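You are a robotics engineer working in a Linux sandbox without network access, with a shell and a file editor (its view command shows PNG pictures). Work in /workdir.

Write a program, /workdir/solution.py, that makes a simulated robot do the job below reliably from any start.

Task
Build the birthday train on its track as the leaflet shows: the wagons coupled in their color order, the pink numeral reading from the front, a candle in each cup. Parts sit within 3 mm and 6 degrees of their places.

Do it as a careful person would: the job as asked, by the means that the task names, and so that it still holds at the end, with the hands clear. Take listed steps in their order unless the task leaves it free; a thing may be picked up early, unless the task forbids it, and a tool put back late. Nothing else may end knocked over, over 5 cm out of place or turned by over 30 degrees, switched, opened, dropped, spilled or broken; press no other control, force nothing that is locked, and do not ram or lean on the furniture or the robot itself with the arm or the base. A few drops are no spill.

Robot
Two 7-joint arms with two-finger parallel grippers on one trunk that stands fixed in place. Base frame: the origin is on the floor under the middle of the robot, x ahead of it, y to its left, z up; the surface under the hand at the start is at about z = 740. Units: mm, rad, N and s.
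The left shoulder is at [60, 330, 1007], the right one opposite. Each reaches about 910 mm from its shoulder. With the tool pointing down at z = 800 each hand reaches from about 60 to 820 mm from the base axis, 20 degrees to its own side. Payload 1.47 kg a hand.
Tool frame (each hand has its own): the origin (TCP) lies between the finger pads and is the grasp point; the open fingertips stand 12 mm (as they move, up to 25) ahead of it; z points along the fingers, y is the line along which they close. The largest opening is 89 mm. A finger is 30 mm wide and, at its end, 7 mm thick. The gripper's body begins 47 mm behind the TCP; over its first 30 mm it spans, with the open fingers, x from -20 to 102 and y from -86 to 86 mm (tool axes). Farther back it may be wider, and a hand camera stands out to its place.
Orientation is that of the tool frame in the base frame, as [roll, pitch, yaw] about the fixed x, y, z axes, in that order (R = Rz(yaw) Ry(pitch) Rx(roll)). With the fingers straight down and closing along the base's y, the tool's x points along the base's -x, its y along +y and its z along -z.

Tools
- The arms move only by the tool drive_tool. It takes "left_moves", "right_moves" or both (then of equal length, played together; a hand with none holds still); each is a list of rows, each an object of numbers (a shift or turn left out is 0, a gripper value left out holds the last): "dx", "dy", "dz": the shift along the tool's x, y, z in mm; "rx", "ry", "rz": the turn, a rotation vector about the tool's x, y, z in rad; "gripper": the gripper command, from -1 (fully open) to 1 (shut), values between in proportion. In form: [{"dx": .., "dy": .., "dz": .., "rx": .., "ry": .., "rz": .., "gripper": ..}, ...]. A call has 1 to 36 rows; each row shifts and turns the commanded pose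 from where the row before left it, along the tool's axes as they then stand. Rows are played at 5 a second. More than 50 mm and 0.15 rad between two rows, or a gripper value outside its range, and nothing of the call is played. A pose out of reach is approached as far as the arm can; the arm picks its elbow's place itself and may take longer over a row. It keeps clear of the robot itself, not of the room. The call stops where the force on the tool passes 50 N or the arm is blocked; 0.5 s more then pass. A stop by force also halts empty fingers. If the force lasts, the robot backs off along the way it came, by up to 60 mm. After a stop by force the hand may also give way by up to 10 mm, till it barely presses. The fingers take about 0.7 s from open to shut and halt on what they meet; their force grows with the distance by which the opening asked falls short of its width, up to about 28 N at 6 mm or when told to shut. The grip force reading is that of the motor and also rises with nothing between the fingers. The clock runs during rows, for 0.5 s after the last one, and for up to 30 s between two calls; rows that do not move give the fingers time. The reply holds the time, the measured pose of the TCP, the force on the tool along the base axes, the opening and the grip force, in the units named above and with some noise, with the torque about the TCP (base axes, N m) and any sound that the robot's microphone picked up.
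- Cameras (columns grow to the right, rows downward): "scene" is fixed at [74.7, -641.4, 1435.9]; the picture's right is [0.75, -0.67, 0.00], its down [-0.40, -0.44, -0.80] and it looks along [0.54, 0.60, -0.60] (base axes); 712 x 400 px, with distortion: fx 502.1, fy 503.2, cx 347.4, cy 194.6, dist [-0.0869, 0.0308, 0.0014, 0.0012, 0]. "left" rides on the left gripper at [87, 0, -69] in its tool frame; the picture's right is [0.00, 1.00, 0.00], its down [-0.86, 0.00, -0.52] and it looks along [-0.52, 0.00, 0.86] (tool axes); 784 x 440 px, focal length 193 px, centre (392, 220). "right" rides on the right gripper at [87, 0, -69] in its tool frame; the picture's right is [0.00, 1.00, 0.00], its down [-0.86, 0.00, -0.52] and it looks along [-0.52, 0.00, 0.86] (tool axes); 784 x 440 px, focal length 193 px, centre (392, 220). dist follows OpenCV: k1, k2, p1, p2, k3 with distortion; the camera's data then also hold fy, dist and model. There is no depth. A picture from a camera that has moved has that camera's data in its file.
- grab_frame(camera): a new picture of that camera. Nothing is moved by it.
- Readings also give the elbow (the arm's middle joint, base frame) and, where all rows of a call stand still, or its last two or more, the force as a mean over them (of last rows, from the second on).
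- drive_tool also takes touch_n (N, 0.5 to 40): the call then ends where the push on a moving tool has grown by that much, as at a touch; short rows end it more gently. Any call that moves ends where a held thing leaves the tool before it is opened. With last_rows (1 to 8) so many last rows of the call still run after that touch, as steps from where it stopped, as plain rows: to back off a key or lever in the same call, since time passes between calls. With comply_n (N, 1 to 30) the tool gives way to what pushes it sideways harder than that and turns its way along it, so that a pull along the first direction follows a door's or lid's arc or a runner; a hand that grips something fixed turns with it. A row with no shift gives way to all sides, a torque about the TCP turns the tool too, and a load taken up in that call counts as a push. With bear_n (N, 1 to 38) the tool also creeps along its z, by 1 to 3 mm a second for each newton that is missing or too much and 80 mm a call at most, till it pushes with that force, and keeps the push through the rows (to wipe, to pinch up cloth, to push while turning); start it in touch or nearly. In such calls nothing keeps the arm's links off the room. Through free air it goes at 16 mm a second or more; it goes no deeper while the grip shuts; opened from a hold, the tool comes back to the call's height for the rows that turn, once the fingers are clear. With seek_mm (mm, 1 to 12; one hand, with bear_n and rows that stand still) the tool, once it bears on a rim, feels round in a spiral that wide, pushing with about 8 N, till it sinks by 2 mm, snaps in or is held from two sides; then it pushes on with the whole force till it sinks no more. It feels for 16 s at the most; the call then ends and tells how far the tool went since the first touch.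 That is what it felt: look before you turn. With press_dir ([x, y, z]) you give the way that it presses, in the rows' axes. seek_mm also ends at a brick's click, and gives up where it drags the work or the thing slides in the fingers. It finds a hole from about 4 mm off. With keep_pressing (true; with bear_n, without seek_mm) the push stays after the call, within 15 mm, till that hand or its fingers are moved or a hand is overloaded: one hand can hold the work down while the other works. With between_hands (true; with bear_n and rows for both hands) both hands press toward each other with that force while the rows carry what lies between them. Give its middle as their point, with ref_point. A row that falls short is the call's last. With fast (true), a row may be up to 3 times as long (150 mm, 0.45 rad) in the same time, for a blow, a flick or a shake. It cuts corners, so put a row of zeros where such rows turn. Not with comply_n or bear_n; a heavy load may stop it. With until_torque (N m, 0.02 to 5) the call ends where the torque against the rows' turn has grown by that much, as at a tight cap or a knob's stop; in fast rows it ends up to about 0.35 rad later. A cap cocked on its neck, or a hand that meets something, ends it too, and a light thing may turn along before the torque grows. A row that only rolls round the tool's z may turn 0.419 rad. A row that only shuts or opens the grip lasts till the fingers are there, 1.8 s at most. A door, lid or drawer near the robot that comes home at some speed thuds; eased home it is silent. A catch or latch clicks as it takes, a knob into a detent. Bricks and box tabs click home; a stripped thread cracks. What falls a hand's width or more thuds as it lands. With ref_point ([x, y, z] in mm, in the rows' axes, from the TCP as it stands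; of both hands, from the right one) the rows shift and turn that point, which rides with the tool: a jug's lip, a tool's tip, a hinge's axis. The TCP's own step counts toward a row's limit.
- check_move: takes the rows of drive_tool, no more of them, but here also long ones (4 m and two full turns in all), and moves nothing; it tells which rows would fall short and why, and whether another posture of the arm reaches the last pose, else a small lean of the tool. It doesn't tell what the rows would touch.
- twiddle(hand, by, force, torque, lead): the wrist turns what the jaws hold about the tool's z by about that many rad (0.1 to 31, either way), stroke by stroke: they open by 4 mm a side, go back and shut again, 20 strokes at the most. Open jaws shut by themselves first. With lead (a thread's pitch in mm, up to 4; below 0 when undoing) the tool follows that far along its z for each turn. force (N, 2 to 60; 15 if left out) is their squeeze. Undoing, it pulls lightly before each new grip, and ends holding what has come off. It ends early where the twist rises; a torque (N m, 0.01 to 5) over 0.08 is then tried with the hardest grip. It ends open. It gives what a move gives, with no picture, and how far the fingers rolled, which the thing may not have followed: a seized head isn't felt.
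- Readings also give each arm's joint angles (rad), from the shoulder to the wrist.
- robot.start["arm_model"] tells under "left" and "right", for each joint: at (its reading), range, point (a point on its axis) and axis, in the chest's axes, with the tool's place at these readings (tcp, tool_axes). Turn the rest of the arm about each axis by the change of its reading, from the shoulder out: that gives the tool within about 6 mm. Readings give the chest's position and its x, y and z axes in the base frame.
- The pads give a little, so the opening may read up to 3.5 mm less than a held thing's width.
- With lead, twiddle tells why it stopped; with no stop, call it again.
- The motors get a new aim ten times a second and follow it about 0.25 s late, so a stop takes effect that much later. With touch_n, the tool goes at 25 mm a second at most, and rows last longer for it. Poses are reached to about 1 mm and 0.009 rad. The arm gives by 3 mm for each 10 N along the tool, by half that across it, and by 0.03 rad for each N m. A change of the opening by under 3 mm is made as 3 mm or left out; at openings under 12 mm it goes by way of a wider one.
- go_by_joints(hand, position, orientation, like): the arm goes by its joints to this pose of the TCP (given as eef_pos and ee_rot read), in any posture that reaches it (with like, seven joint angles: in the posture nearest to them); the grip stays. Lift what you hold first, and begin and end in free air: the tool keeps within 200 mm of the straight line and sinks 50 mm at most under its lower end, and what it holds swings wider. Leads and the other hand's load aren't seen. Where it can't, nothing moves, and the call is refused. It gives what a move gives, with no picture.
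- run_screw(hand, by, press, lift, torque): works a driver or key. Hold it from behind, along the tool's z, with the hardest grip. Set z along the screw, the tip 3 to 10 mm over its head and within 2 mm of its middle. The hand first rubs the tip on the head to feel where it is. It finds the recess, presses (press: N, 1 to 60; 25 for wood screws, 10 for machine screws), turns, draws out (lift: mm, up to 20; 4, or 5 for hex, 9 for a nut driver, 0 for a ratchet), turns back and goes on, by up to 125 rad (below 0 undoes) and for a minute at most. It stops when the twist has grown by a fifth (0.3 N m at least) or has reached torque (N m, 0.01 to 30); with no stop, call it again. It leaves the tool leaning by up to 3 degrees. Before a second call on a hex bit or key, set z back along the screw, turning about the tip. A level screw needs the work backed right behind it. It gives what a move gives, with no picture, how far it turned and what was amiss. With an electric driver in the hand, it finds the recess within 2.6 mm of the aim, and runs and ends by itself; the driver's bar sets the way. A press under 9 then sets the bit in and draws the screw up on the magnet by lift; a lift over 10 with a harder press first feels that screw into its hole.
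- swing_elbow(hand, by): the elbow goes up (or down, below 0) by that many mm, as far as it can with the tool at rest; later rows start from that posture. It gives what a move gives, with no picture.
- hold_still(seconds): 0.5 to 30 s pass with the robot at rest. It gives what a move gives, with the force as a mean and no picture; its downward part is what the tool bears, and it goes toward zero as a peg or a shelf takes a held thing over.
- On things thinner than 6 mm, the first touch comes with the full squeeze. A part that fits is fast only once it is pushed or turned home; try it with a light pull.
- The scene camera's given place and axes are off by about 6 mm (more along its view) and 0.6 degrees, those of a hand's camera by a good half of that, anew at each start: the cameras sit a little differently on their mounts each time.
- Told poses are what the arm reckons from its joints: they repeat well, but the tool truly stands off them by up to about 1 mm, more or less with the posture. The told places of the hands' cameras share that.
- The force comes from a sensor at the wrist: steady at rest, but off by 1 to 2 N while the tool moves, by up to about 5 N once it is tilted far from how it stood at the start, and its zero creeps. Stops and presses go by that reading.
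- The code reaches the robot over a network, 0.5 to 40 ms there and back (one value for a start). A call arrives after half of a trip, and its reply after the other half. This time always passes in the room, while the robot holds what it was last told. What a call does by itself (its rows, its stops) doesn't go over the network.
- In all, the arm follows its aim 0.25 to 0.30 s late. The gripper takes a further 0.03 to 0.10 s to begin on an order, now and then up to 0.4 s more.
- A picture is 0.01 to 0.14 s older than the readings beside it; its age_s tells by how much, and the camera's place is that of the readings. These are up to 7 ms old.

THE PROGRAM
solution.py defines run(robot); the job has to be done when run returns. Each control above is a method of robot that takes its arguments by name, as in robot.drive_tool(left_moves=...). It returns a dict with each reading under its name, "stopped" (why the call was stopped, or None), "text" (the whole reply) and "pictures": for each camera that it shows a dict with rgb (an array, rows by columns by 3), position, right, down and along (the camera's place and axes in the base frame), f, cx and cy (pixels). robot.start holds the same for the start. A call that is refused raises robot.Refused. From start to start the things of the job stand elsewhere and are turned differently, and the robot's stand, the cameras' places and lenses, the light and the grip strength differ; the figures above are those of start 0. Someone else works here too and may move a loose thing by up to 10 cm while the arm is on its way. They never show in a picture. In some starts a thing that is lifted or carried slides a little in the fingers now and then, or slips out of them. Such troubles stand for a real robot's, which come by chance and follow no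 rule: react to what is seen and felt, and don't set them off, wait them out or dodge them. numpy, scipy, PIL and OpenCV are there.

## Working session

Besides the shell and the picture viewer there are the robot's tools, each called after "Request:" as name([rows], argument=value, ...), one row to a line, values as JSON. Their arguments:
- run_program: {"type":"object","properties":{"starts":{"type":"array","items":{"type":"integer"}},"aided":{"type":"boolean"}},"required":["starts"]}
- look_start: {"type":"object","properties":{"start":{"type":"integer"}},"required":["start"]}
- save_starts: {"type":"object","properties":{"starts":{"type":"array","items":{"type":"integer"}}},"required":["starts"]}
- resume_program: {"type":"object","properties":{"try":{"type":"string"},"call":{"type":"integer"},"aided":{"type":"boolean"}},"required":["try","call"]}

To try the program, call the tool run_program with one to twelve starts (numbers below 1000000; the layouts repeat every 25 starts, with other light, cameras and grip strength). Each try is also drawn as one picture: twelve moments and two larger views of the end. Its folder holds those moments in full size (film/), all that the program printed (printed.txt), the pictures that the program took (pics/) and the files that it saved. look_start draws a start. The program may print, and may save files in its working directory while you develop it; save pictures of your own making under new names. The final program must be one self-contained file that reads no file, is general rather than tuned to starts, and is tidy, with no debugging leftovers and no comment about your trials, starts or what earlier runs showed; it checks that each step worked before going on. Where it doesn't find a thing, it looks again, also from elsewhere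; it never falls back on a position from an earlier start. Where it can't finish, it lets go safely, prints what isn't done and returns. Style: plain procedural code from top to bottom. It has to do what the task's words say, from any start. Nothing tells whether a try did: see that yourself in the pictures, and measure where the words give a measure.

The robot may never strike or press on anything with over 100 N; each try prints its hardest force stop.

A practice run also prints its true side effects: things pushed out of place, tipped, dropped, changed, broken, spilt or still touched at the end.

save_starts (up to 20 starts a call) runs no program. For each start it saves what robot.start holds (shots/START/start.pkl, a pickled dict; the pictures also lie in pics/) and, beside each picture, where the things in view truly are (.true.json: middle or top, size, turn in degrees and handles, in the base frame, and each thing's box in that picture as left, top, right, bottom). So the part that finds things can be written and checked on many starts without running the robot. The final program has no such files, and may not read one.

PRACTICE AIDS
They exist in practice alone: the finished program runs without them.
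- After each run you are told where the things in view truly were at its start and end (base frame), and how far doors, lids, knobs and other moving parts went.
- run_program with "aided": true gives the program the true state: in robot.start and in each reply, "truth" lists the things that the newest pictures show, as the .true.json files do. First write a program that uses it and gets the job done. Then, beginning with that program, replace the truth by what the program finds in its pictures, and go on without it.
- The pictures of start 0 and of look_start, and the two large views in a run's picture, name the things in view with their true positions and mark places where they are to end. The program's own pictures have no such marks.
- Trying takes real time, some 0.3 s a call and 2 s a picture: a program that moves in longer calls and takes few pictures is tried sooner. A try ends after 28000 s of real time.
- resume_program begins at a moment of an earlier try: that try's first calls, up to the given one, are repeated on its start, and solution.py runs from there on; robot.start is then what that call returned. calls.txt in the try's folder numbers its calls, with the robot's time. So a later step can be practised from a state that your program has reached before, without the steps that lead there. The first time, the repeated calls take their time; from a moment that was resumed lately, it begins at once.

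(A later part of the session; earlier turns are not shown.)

```bash
cd /workdir && cat src/e_room.py src/f_motion.py
```

```text
# ---------------------------------------------------------------- what stands in the way
# Maps hold heights over the table in cells of 1 mm: rows along x, columns along y.

MAP_SIZE = (1152, 1600)
MAP_CORNER = np.array([0.0, -800.0])


def cells(points):
    index = (np.asarray(points)[..., :2] - MAP_CORNER).astype(int)
    return index[..., 0].clip(0, MAP_SIZE[0] - 1), index[..., 1].clip(0, MAP_SIZE[1] - 1)


def square(size):
    return np.ones((size, size), np.uint8)


def heights_of(things):
    heights = np.zeros(MAP_SIZE, np.uint8)
    solids = [carry(thing['pose'], points) for thing in things for _, points in SHAPES[thing['kind']]['solids']]
    for points in sorted(solids, key=lambda solid: solid[:, 2].max()):
        fill(heights, (points[:, :2] - MAP_CORNER)[:, ::-1], max(1, round(points[:, 2].max() - TABLE)))
    return heights


def bare_table(views):
    """The cells that these views show as bare table top."""
    x, y = np.mgrid[2:MAP_SIZE[0]:4, 2:MAP_SIZE[1]:4] + MAP_CORNER[:, None, None]
    grid = np.dstack([x, y, np.full(x.shape, TABLE)])
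    bare = np.zeros(x.shape, np.uint8)
    for view in views:
        near = length(grid - view['pose'][:3, 3]) < 750
        bare |= lookup(view['colours']['table'] & view['open'], project(view, grid)) & near
    bare = cv2.morphologyEx(cv2.medianBlur(bare, 3), cv2.MORPH_OPEN, square(5))
    _, labels, stats, _ = cv2.connectedComponentsWithStats(bare, connectivity=4)
    largest = (labels == 1 + stats[1:, 4].argmax()) if len(stats) > 1 else bare
    return np.kron(largest, square(4)).astype(np.uint8)


def surroundings(bare, things):
    """Heights for the large areas that aren't the table: the leaning leaflet and all beyond the edges."""
    known = bare | (cv2.dilate(heights_of(things), square(21)) > 0)
    foreign = cv2.morphologyEx(1 - known, cv2.MORPH_OPEN, square(91)) > 0
    rows = np.arange(MAP_SIZE[0])[:, None]
    last_table = np.maximum.accumulate(np.where(foreign, -1, rows), axis=0)
    heights = np.where(last_table < 0, 1, np.minimum(1.8 * (rows - last_table), 255))
    heights[:, (~foreign).sum(0) < 300] = 255
    return heights.astype(np.uint8)


def obstacle_maps(world, leave_out=None):
    """The heights of everything, widened for the fingers, for the hand's body and for the wrist."""
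    heights = np.maximum(world['surroundings'], heights_of(known_things(world, leave_out)))
    return {name: cv2.dilate(heights, square(size)) for name, size in (('fingers', 5), ('body', 17), ('wrist', 101))}


def known_things(world, leave_out=None):
    return [thing for thing in world['things'] if thing['pose'] is not None and thing is not leave_out]


def shapes_of(things):
    return [(SHAPES[thing['kind']], thing['pose']) for thing in things]


def box_points(xs, ys, zs, spacing):
    """Points all over a box's surface."""
    axes = [np.linspace(lo, hi, int(np.ceil(abs(hi - lo) / spacing)) + 1) for lo, hi in (xs, ys, zs)]
    points = np.array(list(itertools.product(*axes)))
    return points[((points == points.min(0)) | (points == points.max(0))).any(1)]


@functools.lru_cache(maxsize=None)
def hand_points(width, opening):
    """Points on the fingers, as they sweep between width and opening, and on the rest of the hand."""
    tip, inner, outer = fingertip(max(width, 18)), width / 2 + 1.5, opening / 2
    fingers = np.vstack([box_points((-15.5, 15.5), (inner, outer + 7.4), (tip - 13, tip), 6.5),
                         box_points((-15.5, 15.5), (inner, outer + 7.4), (tip - 42, tip - 23), 16),
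                         box_points((-8, 8), (outer + 14, outer + 14), (tip - 35, tip - 11), 8)])
    links = np.vstack([box_points((-14, 14), (outer + out, outer + out), (tip - back, tip - back), 14)
                       for out, back in ((17, 38), (29, 50), (42, 62), (42, 76))])
    body = np.vstack([links, links * [1, -1, 1], box_points((-24, 24), (-48, 48), (-79, -47), 16),
                      box_points((-40, 40), (-50, 50), (-130, -90), 25), box_points((54, 102), (-30, 30), (-79, -47), 16)])
    return np.vstack([fingers, fingers * [1, -1, 1]]), body


def posture(shoulder, tools):
    """For the elbow-up arm: its stretch, the wrist's twist and bend, and points along wrist and forearm."""
    along = tools[:, :3, 2]
    hub = wrist = tools[:, :3, 3] - 247 * along
    for _ in range(3):
        arm = wrist - shoulder
        stretch = length(arm)
        fold = np.arccos(np.clip((stretch ** 2 + 351 ** 2 - 298 ** 2) / (2 * 351 * stretch), -1, 1))
        slope = np.arcsin(arm[:, 2] / stretch) - fold - 0.22
        forearm = np.column_stack([unit(arm[:, :2]) * np.cos(slope)[:, None], np.sin(slope)])
        offset = unit(forearm - (forearm * along).sum(1)[:, None] * along)
        wrist = hub - 76 * offset
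    twist = -np.arctan2((offset * tools[:, :3, 1]).sum(1), (offset * tools[:, :3, 0]).sum(1))
    bend = np.arccos((forearm * along).sum(1).clip(-1, 1))
    return length(wrist - shoulder), twist, bend, np.stack([hub, hub + 80 * along, wrist, wrist - 90 * forearm], 1)


def height_over(heights, tools, points):
    points = points @ tools[:, :3, :3].transpose(0, 2, 1) + tools[:, None, :3, 3]
    return (points[..., 2] - heights[cells(points)]).min(1) - TABLE


def clearance(world, maps, hand, tools, width, opening):
    """How far the hand could sink from each of these poses before it meets something."""
    fingers, body = hand_points(round(width), round(opening))
    arm = posture(world['shoulder'][hand], tools)[3]
    return np.min([height_over(maps['fingers'], tools, fingers), height_over(maps['body'], tools, body) - 4,
                   (arm[..., 2] - maps['wrist'][cells(arm)]).min(1) - TABLE - 62], 0)


# ---------------------------------------------------------------- moving the arms

RESTING_JOINTS = [0, -0.5, 0, 2.4, 0, 1.25, 0]


def hand_pose(x, y, z, heading, lean=0.0):
    """The tool pointing down with its camera toward heading, the fingers leaning that way by lean."""
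    return frame(x, y, z, heading, -lean, 180)


def raised(pose, height):
    return shifted(pose, (0, 0, height))


def tool_pose(world, hand):
    roll, pitch, yaw = np.degrees(world['state'][hand + '_ee_rot'])
    return frame(*world['state'][hand + '_eef_pos'], yaw, pitch, roll)


def finger_gap(world, hand):
    return world['state'][hand + '_finger_gap']


def wrist_twist(world, hand):
    model = world['robot'].start['arm_model'][hand]
    return world['state'][hand + '_joint angles'][6] * np.sign(np.dot(model['axis'][6], model['tool_axes'][2]))


def glide(world, hand, start, end, step, turn_step, twist=None):
    """Evenly spaced poses from start to end, turning the way round that the wrist allows."""
    if twist is None:
        twist = wrist_twist(world, hand)
    axis = np.cross(start[:3, 2], end[:3, 2])
    swing = unit(axis) * np.arctan2(length(axis), start[:3, 2] @ end[:3, 2])
    rest = inverse(turned(start, swing, start[:3, 3])) @ end
    spin = np.arctan2(rest[1, 0], rest[0, 0])
    wanted = posture(world['shoulder'][hand], end[None])[1][0] - twist
    if abs(spin) > 0.5 or length(end[:3, 3] - start[:3, 3]) > 150:
        spin += 2 * np.pi * np.round((wanted - spin) / (2 * np.pi))
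    shift = end[:3, 3] - start[:3, 3]
    count = int(np.ceil(max(length(shift) / step, np.hypot(spin, length(swing)) / turn_step, 1e-3)))
    return np.array([shifted(turned(start, swing * t, start[:3, 3]), shift * t) @ frame(yaw=np.degrees(spin * t))
                     for t in np.linspace(0, 1, count + 1)])


def rows_through(poses):
    steps = [inverse(before) @ after for before, after in zip(poses, poses[1:])]
    return [dict(zip(('dx', 'dy', 'dz', 'rx', 'ry', 'rz'), map(float, [*step[:3, 3], *turn_between(np.eye(4), step)])))
            for step in steps]


def play(world, hand, rows, **options):
    """Plays rows, and tells why they were stopped, if they were. Notices when the held part is gone."""
    for first in range(0, len(rows), 36):
        world['state'] = world['robot'].drive_tool(**{hand + '_moves': rows[first:first + 36]}, **options)
        if world['state']['stopped']:
            break
    held = world['held']
    if held and finger_gap(world, hand) < held['width'] - 5:
        world['aim'][hand] = tool_pose(world, hand)
        held['thing']['lead'] = world['aim'][hand][:3, 3]
        world['held'] = None
        raise Setback('it slipped out of the fingers')
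    return world['state']['stopped']


def follow(world, hand, poses):
    """Goes through the poses, the first of which is the present aim, and lets the arm settle."""
    stopped = play(world, hand, rows_through([*poses, poses[-1]]))
    if not stopped and length((tool_pose(world, hand) - poses[-1])[:3, 3]) > 1.8:
        stopped = play(world, hand, rows_through([poses[-1]] * 3))
    tool = tool_pose(world, hand)
    miss = (tool - poses[-1])[:3, 3]
    trust = 0.25 if length(miss) < 2 and not stopped else 1.0
    world['aim'][hand] = shifted(turned(poses[-1], trust * turn_between(poses[-1], tool), poses[-1][:3, 3]), trust * miss)
    if stopped or length(miss) > 8:
        raise Setback('the arm fell short' + (f' ({stopped})' if stopped else ''))


def move(world, hand, pose, step=20.0):
    follow(world, hand, glide(world, hand, world['aim'][hand], pose, step, 0.1))


def lower(world, hand, depth, step, force):
    """Goes straight down by depth, or until the push reaches force. Tells whether it touched."""
    start = world['aim'][hand]
    poses = glide(world, hand, start, raised(start, -depth), step, 0.1)
    touched = play(world, hand, rows_through(poses), touch_n=force)
    world['aim'][hand] = raised(start, tool_pose(world, hand)[2, 3] - start[2, 3] if touched else -depth)
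    return bool(touched)


def set_gap(world, hand, gap):
    play(world, hand, [{'gripper': float(np.clip(1 - gap / 44.4, -1, 1))}])


def travel(world, hand, end):
    """Goes to end over everything in the way, and no higher than needed."""
    held, start = world['held'], world['aim'][hand]
    maps = obstacle_maps(world, held and held['thing'])
    fine = glide(world, hand, start, end, 8, 0.03)
    gap = finger_gap(world, hand)
    room = clearance(world, maps, hand, fine, gap, gap) - (8 if held else 20)
    if held:
        model = SHAPES[held['thing']['kind']]
        load = carry(held['pose'], box_points(*zip(model['points'].min(0), model['points'].max(0)), 12))
        room = np.minimum(room, height_over(maps['body'], fine, load) - 12)
    needed = fine[:, 2, 3] + np.maximum(-room, 0)
    needed = np.minimum(np.maximum.accumulate(needed), np.maximum.accumulate(needed[::-1])[::-1])
    corners = [*range(0, len(fine) - 1, 4), len(fine) - 1]
    way = [raised(fine[i], needed[max(i - 4, 0):i + 5].max() - fine[i, 2, 3]) for i in corners]
    poses = [start]
    for corner in [way[0], way[0], *way, way[-1], end]:
        poses += list(glide(world, hand, poses[-1], corner, 30 if held else 45, 0.14)[1:])
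    follow(world, hand, poses)


def in_reach(world, hand, stops):
    """Whether the robot says that the hand can go through these poses, from where it is now."""
    poses, twist = [world['aim'][hand]], None
    for stop in stops:
        poses += list(glide(world, hand, poses[-1], stop, 250, 1.0, twist)[1:])
        twist = posture(world['shoulder'][hand], stop[None])[1][0]
    try:
        return 'fall short' not in world['robot'].check_move(**{hand + '_moves': rows_through(poses)})['text']
    except world['robot'].Refused:
        return False


def home(world, hand):
    x, y, _ = world['shoulder'][hand]
    return hand_pose(x + 280, y + 130 * HANDS[hand], TABLE + 260, 25 * HANDS[hand])


def settle_posture(world, hand):
    """Takes the empty hand home by its joints, elbow up and wrist in mid range. Begin in free air."""
    pose = home(world, hand)
    try:
        world['state'] = world['robot'].go_by_joints(
            hand=hand, position=pose[:3, 3].tolist(), like=RESTING_JOINTS,
            orientation=Rotation.from_matrix(pose[:3, :3]).as_euler('xyz').tolist())
    except world['robot'].Refused:
        return False
    world['aim'][hand] = tool_pose(world, hand)
    return True


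def park(world, hand):
    if length((world['aim'][hand] - home(world, hand))[:3, 3]) > 10:
        if not attempt(travel, world, hand, home(world, hand)):
            attempt(move, world, hand, raised(world['aim'][hand], max(0, TABLE + 200 - world['aim'][hand][2, 3])))
        if world['aim'][hand][2, 3] > TABLE + 180:
            settle_posture(world, hand)


def use_hand(world, hand):
    park(world, 'left' if hand == 'right' else 'right')


def look(world, hand):
    picture = world['robot'].grab_frame(camera=hand)['pictures'][hand]
    return make_view(picture, tool_pose(world, hand), world['mount'][hand], round(finger_gap(world, hand)))
```

```bash
cd /workdir && cat src/h_find.py src/i_handle.py
```

```text
# ---------------------------------------------------------------- keeping track of the things

LOOSE = ['purple', 'blue', 'orange', 'boiler', 'cab', 'numeral', 'stack'] + ['cup'] * 4
CANDLE_SEATS = [frame(x, 0, 6) for x in (-75, -25, 25, 75)]
# Survey poses for the left hand, as x, y, heading and lean; the right hand mirrors them.
SURVEYS = [[(380, 390, 0, 5), (600, 390, 0, 20), (600, 130, 0, 20), (380, 130, 0, 5)],
           [(300, 430, 90, 25), (560, 430, 90, 25), (600, 200, 70, 10), (560, -20, -90, 10), (290, 60, -90, 15)]]
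# Search scores that settle it or leave it possible, and the share of an outline that confirms a pose.
SURE, POSSIBLE, CONFIRMED = 0.7, 0.45, 0.4


def new_thing(kind):
    """lead is where to look if its pose is in doubt, step the step that placed it, parent what it sits on."""
    return dict(kind=kind, pose=None, lead=None, step=None, parent=None)


def things_of(world, kind):
    return [thing for thing in world['things'] if thing['kind'] == kind]


def relocate(world, thing, pose):
    """Gives a thing a new pose, and moves along what sits on it."""
    for child in known_things(world):
        if child['parent'] is thing:
            relocate(world, child, pose @ inverse(thing['pose']) @ child['pose'])
    thing['pose'] = pose


def doubt(world, thing):
    """Notes that a part, and what sits on it, has to be looked for again."""
    for child in known_things(world):
        if child['parent'] is thing:
            doubt(world, child)
    thing.update(lead=middle_of(thing['kind'], thing['pose']), parent=None, step=None)


def refresh(world, thing, views, spread=None):
    """Fits a thing, after what it sits on, to new views. Tells whether they confirm it."""
    if thing['parent'] is not None:
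        refresh(world, thing['parent'], views)
    if spread is None:
        play_room = 2.0 if thing['parent'] is None else 1.5 if thing['kind'] in WAGONS else 0.7
        spread = (play_room, play_room, 0.7 if thing['parent'] is None else 0.3, 0.05, 0.05,
                  0.4 if thing['kind'] == 'track' else 1.2)
    held = world['held']
    others = shapes_of(known_things(world, thing))
    if held:
        others.append((SHAPES[held['thing']['kind']], views[-1]['tool'] @ held['pose']))
    pose, quality = fit(views, thing['kind'], thing['pose'], spread, others)
    if quality > CONFIRMED:
        relocate(world, thing, nearest_alike(thing['kind'], pose, thing['pose']))
    return quality > CONFIRMED


def survey_pictures(world, hand, stations):
    use_hand(world, hand)
    set_gap(world, hand, 89)
    taken = []
    for x, y, heading, lean in stations:
        if attempt(travel, world, hand, hand_pose(x, y * HANDS[hand], TABLE + 260, heading * HANDS[hand], lean)):
            taken.append((world['robot'].grab_frame(camera=hand)['pictures'][hand], tool_pose(world, hand)))
    return taken


def survey(world, stations):
    """Views of the whole table from both hands. The first ones also calibrate the cameras."""
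    views = []
    for hand in reversed(HANDS):
        taken = survey_pictures(world, hand, stations)
        if taken and world['mount_quality'][hand] < 0.8:
            mount, quality = calibrate([picture for picture, _ in taken])
            if quality > world['mount_quality'][hand]:
                world['mount'][hand], world['mount_quality'][hand] = mount, quality
        views += [make_view(picture, tool, world['mount'][hand], 89) for picture, tool in taken]
    world['bare'] |= bare_table(views)
    world['surroundings'] = surroundings(world['bare'], known_things(world))
    return views


def search_table(world, views, kind, others, tumbled=False, near=None):
    def allowed(place):
        return world['surroundings'][cells(place)] < 110 and (near is None or length((place - near)[:2]) < 260)

    return search(views, kind, shapes_of(others), allowed, tumbled)


def take_stock(world, stations, leave_out=None):
    """Finds the track, the rack and the loose parts anew. Returns the views that it took."""
    views = survey(world, stations)
    track, rack = world['things'][:2]
    for thing in (track, rack):
        found = search_table(world, views, thing['kind'], [track] if thing is rack and track['pose'] is not None else [])
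        if found and found[0][0] > POSSIBLE:
            pose = found[0][1]
            if thing['pose'] is not None:
                relocate(world, thing, pose @ frame(yaw=180 * (thing is rack and pose[:3, 0] @ rack['pose'][:3, 0] < 0)))
                continue
            thing['pose'] = pose
            for candle, seat in zip(things_of(world, 'candle'), CANDLE_SEATS * (thing is rack)):
                candle.update(pose=pose @ seat, parent=rack)
    loose = [thing for thing in world['things'][2:] if thing['parent'] is None and thing is not leave_out]
    for thing in loose:
        thing.update(pose=None, lead=None)
    for kind in dict.fromkeys(thing['kind'] for thing in loose):
        found = search_table(world, views, kind, known_things(world))
        for thing, (score, pose) in zip([thing for thing in loose if thing['kind'] == kind], found):
            if score > POSSIBLE:
                thing.update(pose=pose, lead=None if score > SURE and pose[2, 2] > 0.999 else middle_of(kind, pose))
    world['surroundings'] = surroundings(world['bare'], known_things(world))
    return views


def look_around(world, place):
    """Views of a place from three sides, with the hand that is nearer."""
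    hand = min(HANDS, key=lambda name: length(world['shoulder'][name] - place))
    use_hand(world, hand)
    set_gap(world, hand, 89)
    outward = place[:2] - world['shoulder'][hand][:2]
    spot = world['shoulder'][hand][:2] + unit(outward) * np.clip(length(outward), 300, 640)
    bearing = np.degrees(np.arctan2(outward[1], outward[0]))
    turns = (110, 0, -110) if wrist_twist(world, hand) < 0 else (-110, 0, 110)
    return [look(world, hand) for turn in turns
            if attempt(travel, world, hand, hand_pose(*spot, TABLE + 160, bearing + turn, 12))]


def neighbours(world, place, reach):
    return [thing for thing in known_things(world)
            if length((carry(thing['pose'], SHAPES[thing['kind']]['points']) - place)[:, :2]).min() < reach]


def look_closely(world, kind, place, follow_up=True):
    """The score and pose of the best match for a lost part round a place, and the views that show it."""
    views = look_around(world, place)
    for thing in neighbours(world, place, 200):
        refresh(world, thing, views)
    found = search_table(world, views, kind, known_things(world), near=place)
    if not found or found[0][0] < 0.82:
        found += search_table(world, views, kind, known_things(world), tumbled=True, near=place)
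    score, pose = best_first([*found, (0.0, None)])[0]
    if follow_up and pose is not None and length((middle_of(kind, pose) - place)[:2]) > 110:
        return best_first([(score - 0.1, pose, views), look_closely(world, kind, middle_of(kind, pose), False)])[0]
    return score, pose, views


def find_again(world, thing):
    """Looks closely where a part was last. If that doesn't settle it, surveys the table for more leads."""
    kind, leads = thing['kind'], [] if thing['lead'] is None else [thing['lead']]
    thing.update(pose=None, lead=None)
    best = (0.0, None, [])
    for stations in [None, *SURVEYS]:
        if stations:
            views = take_stock(world, stations, thing)
            leads = [middle_of(kind, pose) for _, pose in search_table(world, views, kind, known_things(world))]
        for lead in leads[:3]:
            if best[0] < SURE:
                best = best_first([best, look_closely(world, kind, lead)])[0]
        if best[0] > (POSSIBLE if stations else SURE):
            thing['pose'] = best[1]
            for other in neighbours(world, middle_of(kind, best[1]), 120):
                if other is not thing and other['kind'] not in ('track', 'rack') and not refresh(world, other, best[2]):
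                    doubt(world, other)
            return
    raise Impasse('it is nowhere to be seen')


# ---------------------------------------------------------------- picking up and setting down

# How far over its seat a part first meets the rim, peg or pin that takes it.
ENTRY = {'boiler': 8, 'cab': 14, 'stack': 10.5, 'numeral': 8, 'cup': 8, 'candle': 15,
         **dict.fromkeys(WAGONS, 10.2)}
# Where to try when it doesn't go in: along and across the camera's line of sight.
TAPS = [(0, 0), (0, 0), (0.6, 0), (-0.6, 0), (0, 0.5), (0, -0.5), (0, 0), (1.1, 0), (-1.1, 0), (0.6, 0.6),
        (-0.6, -0.6), (0.6, -0.6), (-0.6, 0.6), (0, 1), (0, -1), (1.7, 0), (-1.7, 0), (0, 0), (1.2, 0.8),
        (-1.2, -0.8), (1.2, -0.8), (-1.2, 0.8), (2.5, 0), (-2.5, 0)]


def lose(world, thing, reason):
    doubt(world, thing)
    raise Setback(reason)


def sight(world, thing, view):
    """Fits the part to a view from close above, and gives up the plan if it isn't as expected."""
    kind, before = thing['kind'], thing['pose']
    upright = before[2, 2] > 0.999
    spread = (3, 3, 0.7, 0.05, 0.05, 4) if upright and thing['parent'] is None else (2.5, 2.5, 1, 3, 3, 3)
    if not refresh(world, thing, [view], spread):
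        lose(world, thing, 'it is no longer there')
    if kind in (*WAGONS, 'boiler') and upright:
        others = shapes_of(known_things(world, thing))
        this_way, other_way = (fit([view], kind, thing['pose'] @ frame(yaw=yaw), spread, others)[1] for yaw in (0, 180))
        if other_way > this_way + 0.04:
            lose(world, thing, 'it points the other way')


def pick_up(world, thing, plan):
    kind, hand, width = thing['kind'], plan['hand'], plan['width']
    maps = obstacle_maps(world, thing)
    take = thing['pose'] @ plan['approach']
    opening = next((width + spare for spare in (26, 18)
                    if clearance(world, maps, hand, take[None], width, width + spare)[0] > 1.2), width + SLACK)
    travel(world, hand, raised(take, HOVER))
    set_gap(world, hand, opening)
    views = [look(world, hand)]
    sight(world, thing, views[0])

    take = thing['pose'] @ plan['approach']
    move(world, hand, raised(take, HOVER - 12))
    touched = lower(world, hand, HOVER - 12, 4, 5)
    if touched and world['aim'][hand][2, 3] - take[2, 3] > 3:
        lose(world, thing, 'the fingers met something on the way down')
    if touched:
        move(world, hand, raised(world['aim'][hand], 1.5))
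    views.append(look(world, hand))
    before = thing['pose']
    tilt = 0.05 if before[2, 2] > 0.999 else 2
    confirmed = refresh(world, thing, views[1:], (2, 2, 0.3, tilt, tilt, 2))
    if not confirmed or apart(kind, thing['pose'], before)[0] > 3.5:
        lose(world, thing, 'it was moved')
    refresh(world, thing, views, (1, 1, 0.7, tilt, tilt, 1.5))
    take = thing['pose'] @ plan['approach']
    take = raised(take, world['aim'][hand][2, 3] - take[2, 3])
    if length((take - world['aim'][hand])[:3, 3]) > 0.8 or length(turn_between(take, world['aim'][hand])) > 0.02:
        move(world, hand, take)

    set_gap(world, hand, 0)
    if not width - 4 < finger_gap(world, hand) < width + 2.5:
        set_gap(world, hand, opening)
        lose(world, thing, 'the fingers closed on something else')
    in_hand, planned = inverse(tool_pose(world, hand)) @ thing['pose'], inverse(plan['grasp'])
    pivot = carry(in_hand, GRIPS[kind][0][2])
    if kind != 'boiler':
        in_hand = turned(in_hand, turn_between(in_hand, planned) * [1, 0, 1], pivot)
    centring = (carry(planned, GRIPS[kind][0][2]) - pivot)[1]
    world['held'] = dict(thing=thing, hand=hand, width=width, pose=shifted(in_hand, (0, centring, 0)))
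    thing.update(pose=None, parent=None, step=None)


def check_grip(world, view):
    """Measures how the part sits in the fingers, in case it has slid."""
    held = world['held']
    kind, tool = held['thing']['kind'], view['tool']
    believed, others = tool @ held['pose'], shapes_of(known_things(world))
    pads = tool @ frame(z=fingertip(held['width']) - 6)
    roll = 4 if kind in ('boiler', 'cab') else 1
    steady, steady_quality = fit([view], kind, believed, (0.3, 0.3, 0.3, roll / 2, 0.5, 0.5), others, pads)
    slid, slid_quality = fit([view], kind, believed, (2.5, 0.4, 3, roll, 6, 0.7), others, pads)
    held['pose'] = inverse(tool) @ nearest_alike(kind, slid if slid_quality > steady_quality + 0.08 else steady, believed)
    return max(steady_quality, slid_quality)


def hold_at(world, pose):
    """The tool pose that puts the held part at this pose."""
    return pose @ inverse(world['held']['pose'])


def height_left(world, target):
    held = world['held']
    return (tool_pose(world, held['hand']) @ held['pose'] - target)[2, 3]


def let_go(world):
    held = world['held']
    hand, thing = held['hand'], held['thing']
    thing['pose'] = tool_pose(world, hand) @ held['pose']
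    world['held'] = None
    set_gap(world, hand, held['width'] + SLACK)
    move(world, hand, raised(world['aim'][hand], HOVER), 12)


def set_down(world, target):
    """Sets the held part on the table."""
    hand, thing = world['held']['hand'], world['held']['thing']
    travel(world, hand, hold_at(world, raised(target, 14)))
    check_grip(world, look(world, hand))
    move(world, hand, hold_at(world, raised(target, 8)))
    lower(world, hand, 16, 1.5, 3)
    let_go(world)
    thing['pose'] = target


def put_away(world):
    """Sets the held part down on the nearest free spot that suits the present grasp."""
    held = world['held']
    hand, kind = held['hand'], held['thing']['kind']
    maps, now = obstacle_maps(world), world['aim'][hand] @ held['pose']
    places = [(alike, cost + length(turn_between(alike, now)) / 3)
              for place, cost in stopovers(world, maps, kind, now, now) for alike in look_alikes(kind, place)]
    tools = np.array([hold_at(world, place) for place, _ in places]).reshape(-1, 4, 4)
    costs = tool_costs(world, maps, hand, tools, np.full(len(tools), held['width'])) + [cost for _, cost in places]
    for index in np.argsort(costs)[:10]:
        if np.isfinite(costs[index]) and in_reach(world, hand, [raised(tools[index], HOVER), tools[index]]):
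            set_down(world, places[index][0])
            return doubt(world, held['thing'])
    put_down_here(world)


def put_down_here(world):
    """Lowers the held part onto whatever is below, and lets go."""
    hand, thing = world['held']['hand'], world['held']['thing']
    lower(world, hand, world['aim'][hand][2, 3] - TABLE, 3, 3)
    thing['lead'] = world['aim'][hand][:3, 3]
    let_go(world)


def seat(world, step, planned):
    """Brings the held part over its place, and feels it in."""
    hand, kind = world['held']['hand'], step['kind']
    entry, support = ENTRY[kind], support_of(world, step)

    def aim_by_eye():
        view = look(world, hand)
        if not refresh(world, support, [view]):
            world['train_in_doubt'] = True
            raise Setback('its place is not as expected')
        check_grip(world, view)
        return nearest_alike(kind, place_of(world, step), planned)

    travel(world, hand, hold_at(world, raised(planned, entry + 16)))
    target = aim_by_eye()
    for count, (along, across) in enumerate(TAPS):
        if count % 6 == 0:
            move(world, hand, hold_at(world, raised(target, entry + 6)))
            target = aim_by_eye()
        above = hold_at(world, raised(target, entry + 3)) @ frame(along, across)
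        move(world, hand, above)
        lower(world, hand, entry + 7, 1.5, 3)
        if 2.5 < height_left(world, target) < entry - 2:
            lower(world, hand, height_left(world, target) + 3, 1.5, 8)
        if height_left(world, target) < 2.5:
            return
        move(world, hand, raised(world['aim'][hand], entry + 3 - height_left(world, target)))
    raise Setback('it does not go in')
```

```bash
cd /workdir && cat src/j_task.py trace_tail.py replay.py
```

```text
# ---------------------------------------------------------------- the leaflet's steps

def leaflet():
    """Each step: the part, its place, and the earlier step whose part takes it (None for the chassis)."""
    steps = []

    def add(name, kind, on, x, z):
        steps.append(dict(name=name, kind=kind, on=on, offset=frame(x, 0, z), tries=0))
        return steps[-1]

    boiler = add('boiler', 'boiler', None, -19.6, 33.7)
    add('cab', 'cab', None, 32, 42)
    add('smoke stack', 'stack', boiler, -16, 43)
    wagons = [add(f'{kind} wagon', kind, None, 114 + 102 * i, 12) for i, kind in enumerate(WAGONS)]
    add('numeral', 'numeral', wagons[0], 0, 22)
    cups = [add(f'cup {i + 1}', 'cup', wagon_step, x, 22)
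            for i, (wagon_step, x) in enumerate(itertools.product(wagons[1:], (-22, 22)))]
    for i, cup in enumerate(cups):
        add(f'candle {i + 1}', 'candle', cup, 0, 5)
    return steps


def part_of(world, step):
    """The thing that this step has put in place, if any."""
    return next((thing for thing in world['things'] if thing['step'] is step), None)


def base_of(world, step):
    return things_of(world, 'track')[0] if step['on'] is None else part_of(world, step['on'])


def support_of(world, step):
    """The thing whose hole, peg or pin takes this step's part."""
    if step['kind'] in WAGONS[1:]:
        return things_of(world, WAGONS[WAGONS.index(step['kind']) - 1])[0]
    return base_of(world, step)


def place_of(world, step):
    base = base_of(world, step)['pose']
    place = frame(*carry(base, step['offset'][:3, 3]), np.degrees(np.arctan2(base[1, 0], base[0, 0])))
    if step['kind'] in WAGONS[1:]:
        miss = (carry(support_of(world, step)['pose'], (51, 0, 0)) - carry(place, (-51, 0, 0))) * [1, 1, 0]
        place = shifted(place, 0.6 * miss)
    return place


def is_at(kind, pose, place):
    distance, angle = apart(kind, pose, place)
    return distance < 2.8 and angle < 5.5


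def sits_right(world, thing, views):
    """Whether the views show the part in its place."""
    kind, step = thing['kind'], thing['step']
    relocate(world, thing, nearest_alike(kind, place_of(world, step), thing['pose']))
    return refresh(world, thing, views, (1.5, 1.5, 0.7, 2, 2, 2)) and is_at(kind, thing['pose'], place_of(world, step))


def check_train(world, steps):
    """Looks along the whole train, and reopens the steps whose parts aren't in their places."""
    track = things_of(world, 'track')[0]
    for x, stretch in ((50, ('boiler', 'cab', 'stack', 'purple', 'numeral')), (267, ('blue', 'orange', 'cup', 'candle'))):
        views = look_around(world, carry(track['pose'], (x, 0, 40)))
        if not refresh(world, track, views):
            take_stock(world, SURVEYS[0])
            views = look_around(world, carry(track['pose'], (x, 0, 40)))
        for step in steps:
            thing = part_of(world, step)
            if thing and step['kind'] in stretch and not sits_right(world, thing, views):
                print(f"{step['name']}: it may have left its place")
                doubt(world, thing)
    world['train_in_doubt'] = False


def choose_part(world, step):
    """A part for the step: a missing one first, then one from the table, then one from the rack; the nearest."""
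    def order(thing):
        place = thing['lead'] if thing['pose'] is None else thing['pose'][:3, 3]
        return (thing['pose'] is not None and thing['lead'] is None, thing['parent'] is not None,
                0 if place is None else length(place - place_of(world, step)[:3, 3]))

    return min((thing for thing in things_of(world, step['kind']) if thing['step'] is None), key=order)


def work_on(world, step):
    """One leg of a step: takes the part to its place, or to where it can be gripped better."""
    thing = choose_part(world, step)
    if thing['pose'] is None or thing['lead'] is not None:
        return find_again(world, thing)
    if is_at(step['kind'], thing['pose'], place_of(world, step)):
        return thing.update(step=step, parent=base_of(world, step))
    plan = checked_plan(world, thing, place_of(world, step))
    pick_up(world, thing, plan)
    if not plan['final']:
        return set_down(world, plan['target'])
    seat(world, step, plan['target'])
    let_go(world)
    thing.update(step=step, parent=base_of(world, step))
    world['banned'] = []
    if not sits_right(world, thing, [look(world, plan['hand'])]):
        lose(world, thing, 'it may not sit right')


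def recover(world):
    """Gets both hands empty and up after a setback."""
    for _ in range(3):
        if world['held']:
            attempt(put_away, world)
    if world['held']:
        attempt(put_down_here, world)
    for hand in HANDS:
        if world['aim'][hand][2, 3] < TABLE + 150:
            attempt(move, world, hand, raised(world['aim'][hand], HOVER), 12)


def open_steps(world, steps):
    return [step for step in steps if not part_of(world, step)]


def build(world, steps):
    """Works on the first open step until none is left."""
    while open_steps(world, steps):
        step = open_steps(world, steps)[0]
        step['tries'] += 1
        if step['tries'] > 20:
            raise Impasse(f"too many setbacks with the {step['name']}")
        try:
            if world['train_in_doubt']:
                check_train(world, steps)
            else:
                work_on(world, step)
        except Setback as setback:
            print(f"{step['name']}: {setback}")
            recover(world)


def new_world(robot):
    chest = np.array(robot.start['chest position'])
    world = dict(robot=robot, state=robot.start, held=None, banned=[], train_in_doubt=False,
                 things=[new_thing(kind) for kind in ['track', 'rack', *LOOSE] + ['candle'] * 4],
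                 shoulder={hand: chest + robot.start['arm_model'][hand]['point'][1] for hand in HANDS},
                 mount=dict.fromkeys(HANDS, CAMERA_MOUNT), mount_quality=dict.fromkeys(HANDS, 0.0),
                 bare=np.zeros(MAP_SIZE, np.uint8), surroundings=np.zeros(MAP_SIZE, np.uint8))
    world['aim'] = {hand: tool_pose(world, hand) for hand in HANDS}
    return world


def begin(world):
    """Brings the arms into a known posture and finds the things."""
    for hand in [hand for hand in HANDS if not settle_posture(world, hand)]:
        park(world, hand)
    for stations in SURVEYS:
        if any(thing['pose'] is None for thing in world['things']):
            take_stock(world, stations)
    if things_of(world, 'track')[0]['pose'] is None:
        raise Impasse('the track is nowhere to be seen')


def run(robot):
    world, steps = new_world(robot), leaflet()
    try:
        begin(world)
        build(world, steps)
        for _ in range(2):
            check_train(world, steps)
            if not open_steps(world, steps):
                break
            build(world, steps)
    except (Impasse, Setback, robot.Refused) as trouble:
        print('Giving up:', trouble)
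        recover(world)
    park(world, 'left')
    attempt(travel, world, 'right', hand_pose(330, -100, TABLE + 320, 0))
    undone = [step['name'] for step in open_steps(world, steps)]
    print('Not done: ' + ', '.join(undone) if undone else 'The train is built.')


# ================= development tracing (not part of the final program) =================
import pickle as _pickle, time as _time, traceback as _tb
_LOG = open('trace.txt', 'w'); _W = {}; _VIEWS = []; _FITS = []; _TRUTH = {}
_NAME = {'train track': 'track', 'engine boiler': 'boiler', 'smoke stack': 'stack', 'engine cab': 'cab', 'purple wagon': 'purple',
         'blue wagon': 'blue', 'orange wagon': 'orange', 'number four': 'numeral', 'candle cup': 'cup', 'birthday candle': 'candle'}
def _T(*a):
    print('%7.1f' % _W.get('clock', 0), *a, file=_LOG, flush=True)
def _P(p):
    if p is None: return 'None'
    e = Rotation.from_matrix(p[:3, :3]).as_euler('xyz', degrees=True)
    return '(%.1f %.1f %.1f | y%.1f p%.1f r%.1f)' % (*p[:3, 3], e[2], e[1], e[0])
def _true(kind, pose):
    c = [t for t in _W.get('truth', []) if _NAME.get(t['name']) == kind]
    if not c or pose is None: return ''
    m = carry(pose, {'track': (165, 0, 0), 'boiler': (-2.5, 0, 26.5)}.get(kind, SHAPES[kind]['middle']))
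    t = min(c, key=lambda t: length(np.array(t['centre']) - m))
    d = m - t['centre']
    return ' TRUE err(%.1f %.1f %.1f) yaw %s' % (*d, t.get('yaw'))
class _Robot:
    def __init__(s, r): s.r = r; s.start = r.start; s.Refused = r.Refused; s.n = 0; _W['truth'] = r.start.get('truth', [])
    def __getattr__(s, name):
        def call(**k):
            s.n += 1
            try: r = getattr(s.r, name)(**k)
            except s.r.Refused as e:
                _T('   #%d %s REFUSED %s' % (s.n, name, e)); raise
            _W['clock'] = r.get('clock', _W.get('clock', 0))
            if r.get('truth'): _W['truth'] = r['truth']
            if name == 'drive_tool':
                h = 'left' if 'left_moves' in k else 'right'; rows = k[h + '_moves']
                _T('   #%d %s %d rows %s -> %s gap %.1f F %s %s' % (s.n, h, len(rows), {a: b for a, b in k.items() if 'moves' not in a} or rows[-1].get('gripper', ''),
                   np.round(r[h + '_eef_pos'], 1), r[h + '_finger_gap'], np.round(r[h + '_force'], 1), r['stopped'] or ''),
                   *[l for l in r['text'].split('\n') if 'sound' in l.lower() or 'heard' in l.lower()])
            elif name == 'check_move': _T('   #%d check: %s' % (s.n, r['text'][:150].replace('\n', ' ')))
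            elif name == 'go_by_joints': _T('   #%d joints %s %s' % (s.n, k['hand'], np.round(r[k['hand'] + '_joint angles'], 2)), r['stopped'] or '')
            else: _T('   #%d %s' % (s.n, name), k)
            return r
        return call
def _wrap(name, after=None, before=None):
    f = globals()[name]
    def g(*a, **k):
        if before: _T(name, before(*a, **k))
        t = _time.process_time()
        r = f(*a, **k)
        if after: _T(' ', name, after(r, *a, **k), '[%.1fs]' % (_time.process_time() - t))
        return r
    globals()[name] = g
def _mv(r, picture, tool, mount, gap):
    r['id'] = len(_VIEWS); _VIEWS.append(1)
    ok, png = cv2.imencode('.png', np.asarray(picture['rgb']))
    _pickle.dump(dict(png=png, f=picture['f'], cx=picture['cx'], cy=picture['cy'], tool=tool, mount=mount, gap=gap, truth=_W.get('truth')), open('view%03d.pkl' % r['id'], 'wb'))
    return 'v%d %s' % (r['id'], _P(tool))
_wrap('make_view', _mv)
def _names(others):
    kinds = {id(m): k for k, m in SHAPES.items()}
    return [(kinds[id(m)], p) for m, p in others]
_fit = fit; _depth = [0]
def fit(views, kind, guess, spread, others=(), about=None):
    r = _fit(views, kind, guess, spread, others, about)
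    if not _depth[0]:
        _FITS.append(dict(views=[v['id'] for v in views], kind=kind, guess=guess, spread=spread, others=_names(others), about=about, result=r))
        d = r[0][:3, 3] - guess[:3, 3]
        _T('    fit%d %s v%s q%.2f %s moved(%.1f %.1f %.1f) %.1fdeg%s' % (len(_FITS) - 1, kind, [v['id'] for v in views], r[1], _P(r[0]), *d, np.degrees(length(turn_between(guess, r[0]))), _true(kind, r[0])))
    return r
_search = search
def search(views, kind, others, allowed, *a, **k):
    _depth[0] += 1; t = _time.process_time()
    r = _search(views, kind, others, allowed, *a, **k)
    _depth[0] -= 1
    _FITS.append(dict(views=[v['id'] for v in views], kind=kind, others=_names(others), result=r))
    _T('    search%d %s v%s [%.1fs]' % (len(_FITS) - 1, kind, [v['id'] for v in views], _time.process_time() - t))
    for s, p in r[:6]: _T('        %.2f %s%s' % (s, _P(p), _true(kind, p)))
    return r
_wrap('calibrate', lambda r, p: 'q%.2f %s' % (r[1], _P(r[0])))
_wrap('plan_transfer', lambda r, w, t, g: '%s %s final=%s w%s take%s give%s' % (t['kind'], r['hand'], r['final'], r['width'], _P(t['pose'] @ r['approach']), _P(r['target'] @ r['grasp'])))
_wrap('work_on', before=lambda w, s: '========== ' + s['name'])
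for _n in ('pick_up', 'set_down', 'put_away', 'seat', 'let_go', 'take_stock', 'look_around', 'find_again', 'recover'):
    _wrap(_n, before=lambda *a, **k: '')
_wrap('lower', lambda r, w, h, *a, **k: '%s %s' % (r, a))
_wrap('height_left', lambda r, *a: '%.1f' % r)
_wrap('sits_right', lambda r, w, t, *a: '%s %s' % (r, np.round(apart(t['kind'], t['pose'], place_of(w, t['step'])), 1)))
_init = Setback.__init__
def _si(s, *a):
    _T('!!!!! SETBACK', *a); Exception.__init__(s, *a)
Setback.__init__ = _si
_run = run
def run(robot):
    t = _time.time()
    try: _run(_Robot(robot))
    except Exception:
        _T(_tb.format_exc()); print(_tb.format_exc()[-1200:])
    _pickle.dump(_FITS, open('fits.pkl', 'wb'))
    print('clock %.0f real %.0f' % (_W.get('clock', 0), _time.time() - t))
"""Offline access to a traced run."""
import pickle, glob
from dev import *
def load_view(run, i):
    d = pickle.load(open(f'/workdir/runs/{run}/view{i:03d}.pkl', 'rb'))
    v = make_view(dict(rgb=cv2.imdecode(d['png'], 1), f=d['f'], cx=d['cx'], cy=d['cy']), d['tool'], d['mount'], d['gap'])
    v['truth'] = d['truth']; v['id'] = i
    return v
def load_fits(run): return pickle.load(open(f'/workdir/runs/{run}/fits.pkl', 'rb'))
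def others_of(rec): return [(SHAPES[k], p) for k, p in rec['others']]
def P(p):
    e = Rotation.from_matrix(p[:3, :3]).as_euler('xyz', degrees=True)
    return '(%.1f %.1f %.1f | y%.1f p%.1f r%.1f)' % (*p[:3, 3], e[2], e[1], e[0])
def crop_at(v, X, half=40, size=300, items=(), gain=1.4):
    """crop round 3D point X (half width in mm), with outlines of items [(kind, pose)]"""
    c = project(v, np.array(X, float)); depth = (np.array(X) - v['pose'][:3, 3]) @ v['pose'][:3, 2]
    s = size / (2 * half * v['f'] / depth)
    M = np.array([[s, 0, size / 2 - s * c[0]], [0, s, size / 2 - s * c[1]]])
    im = cv2.warpAffine(np.clip(v['rgb'][:, :, ::-1] * gain, 0, 255).astype(np.uint8), M, (size, size), flags=cv2.INTER_CUBIC)
    for (k, p), col in zip(items, [(0, 255, 0), (0, 0, 255), (255, 255, 0)] * 9):
        pts = seen_edges(v, SHAPES[k], p, [])[0]
        for q in project(v, pts) @ M[:, :2].T + M[:, 2]: cv2.circle(im, tuple(np.rint(q).astype(int)), 0, col, 2)
    return im
```

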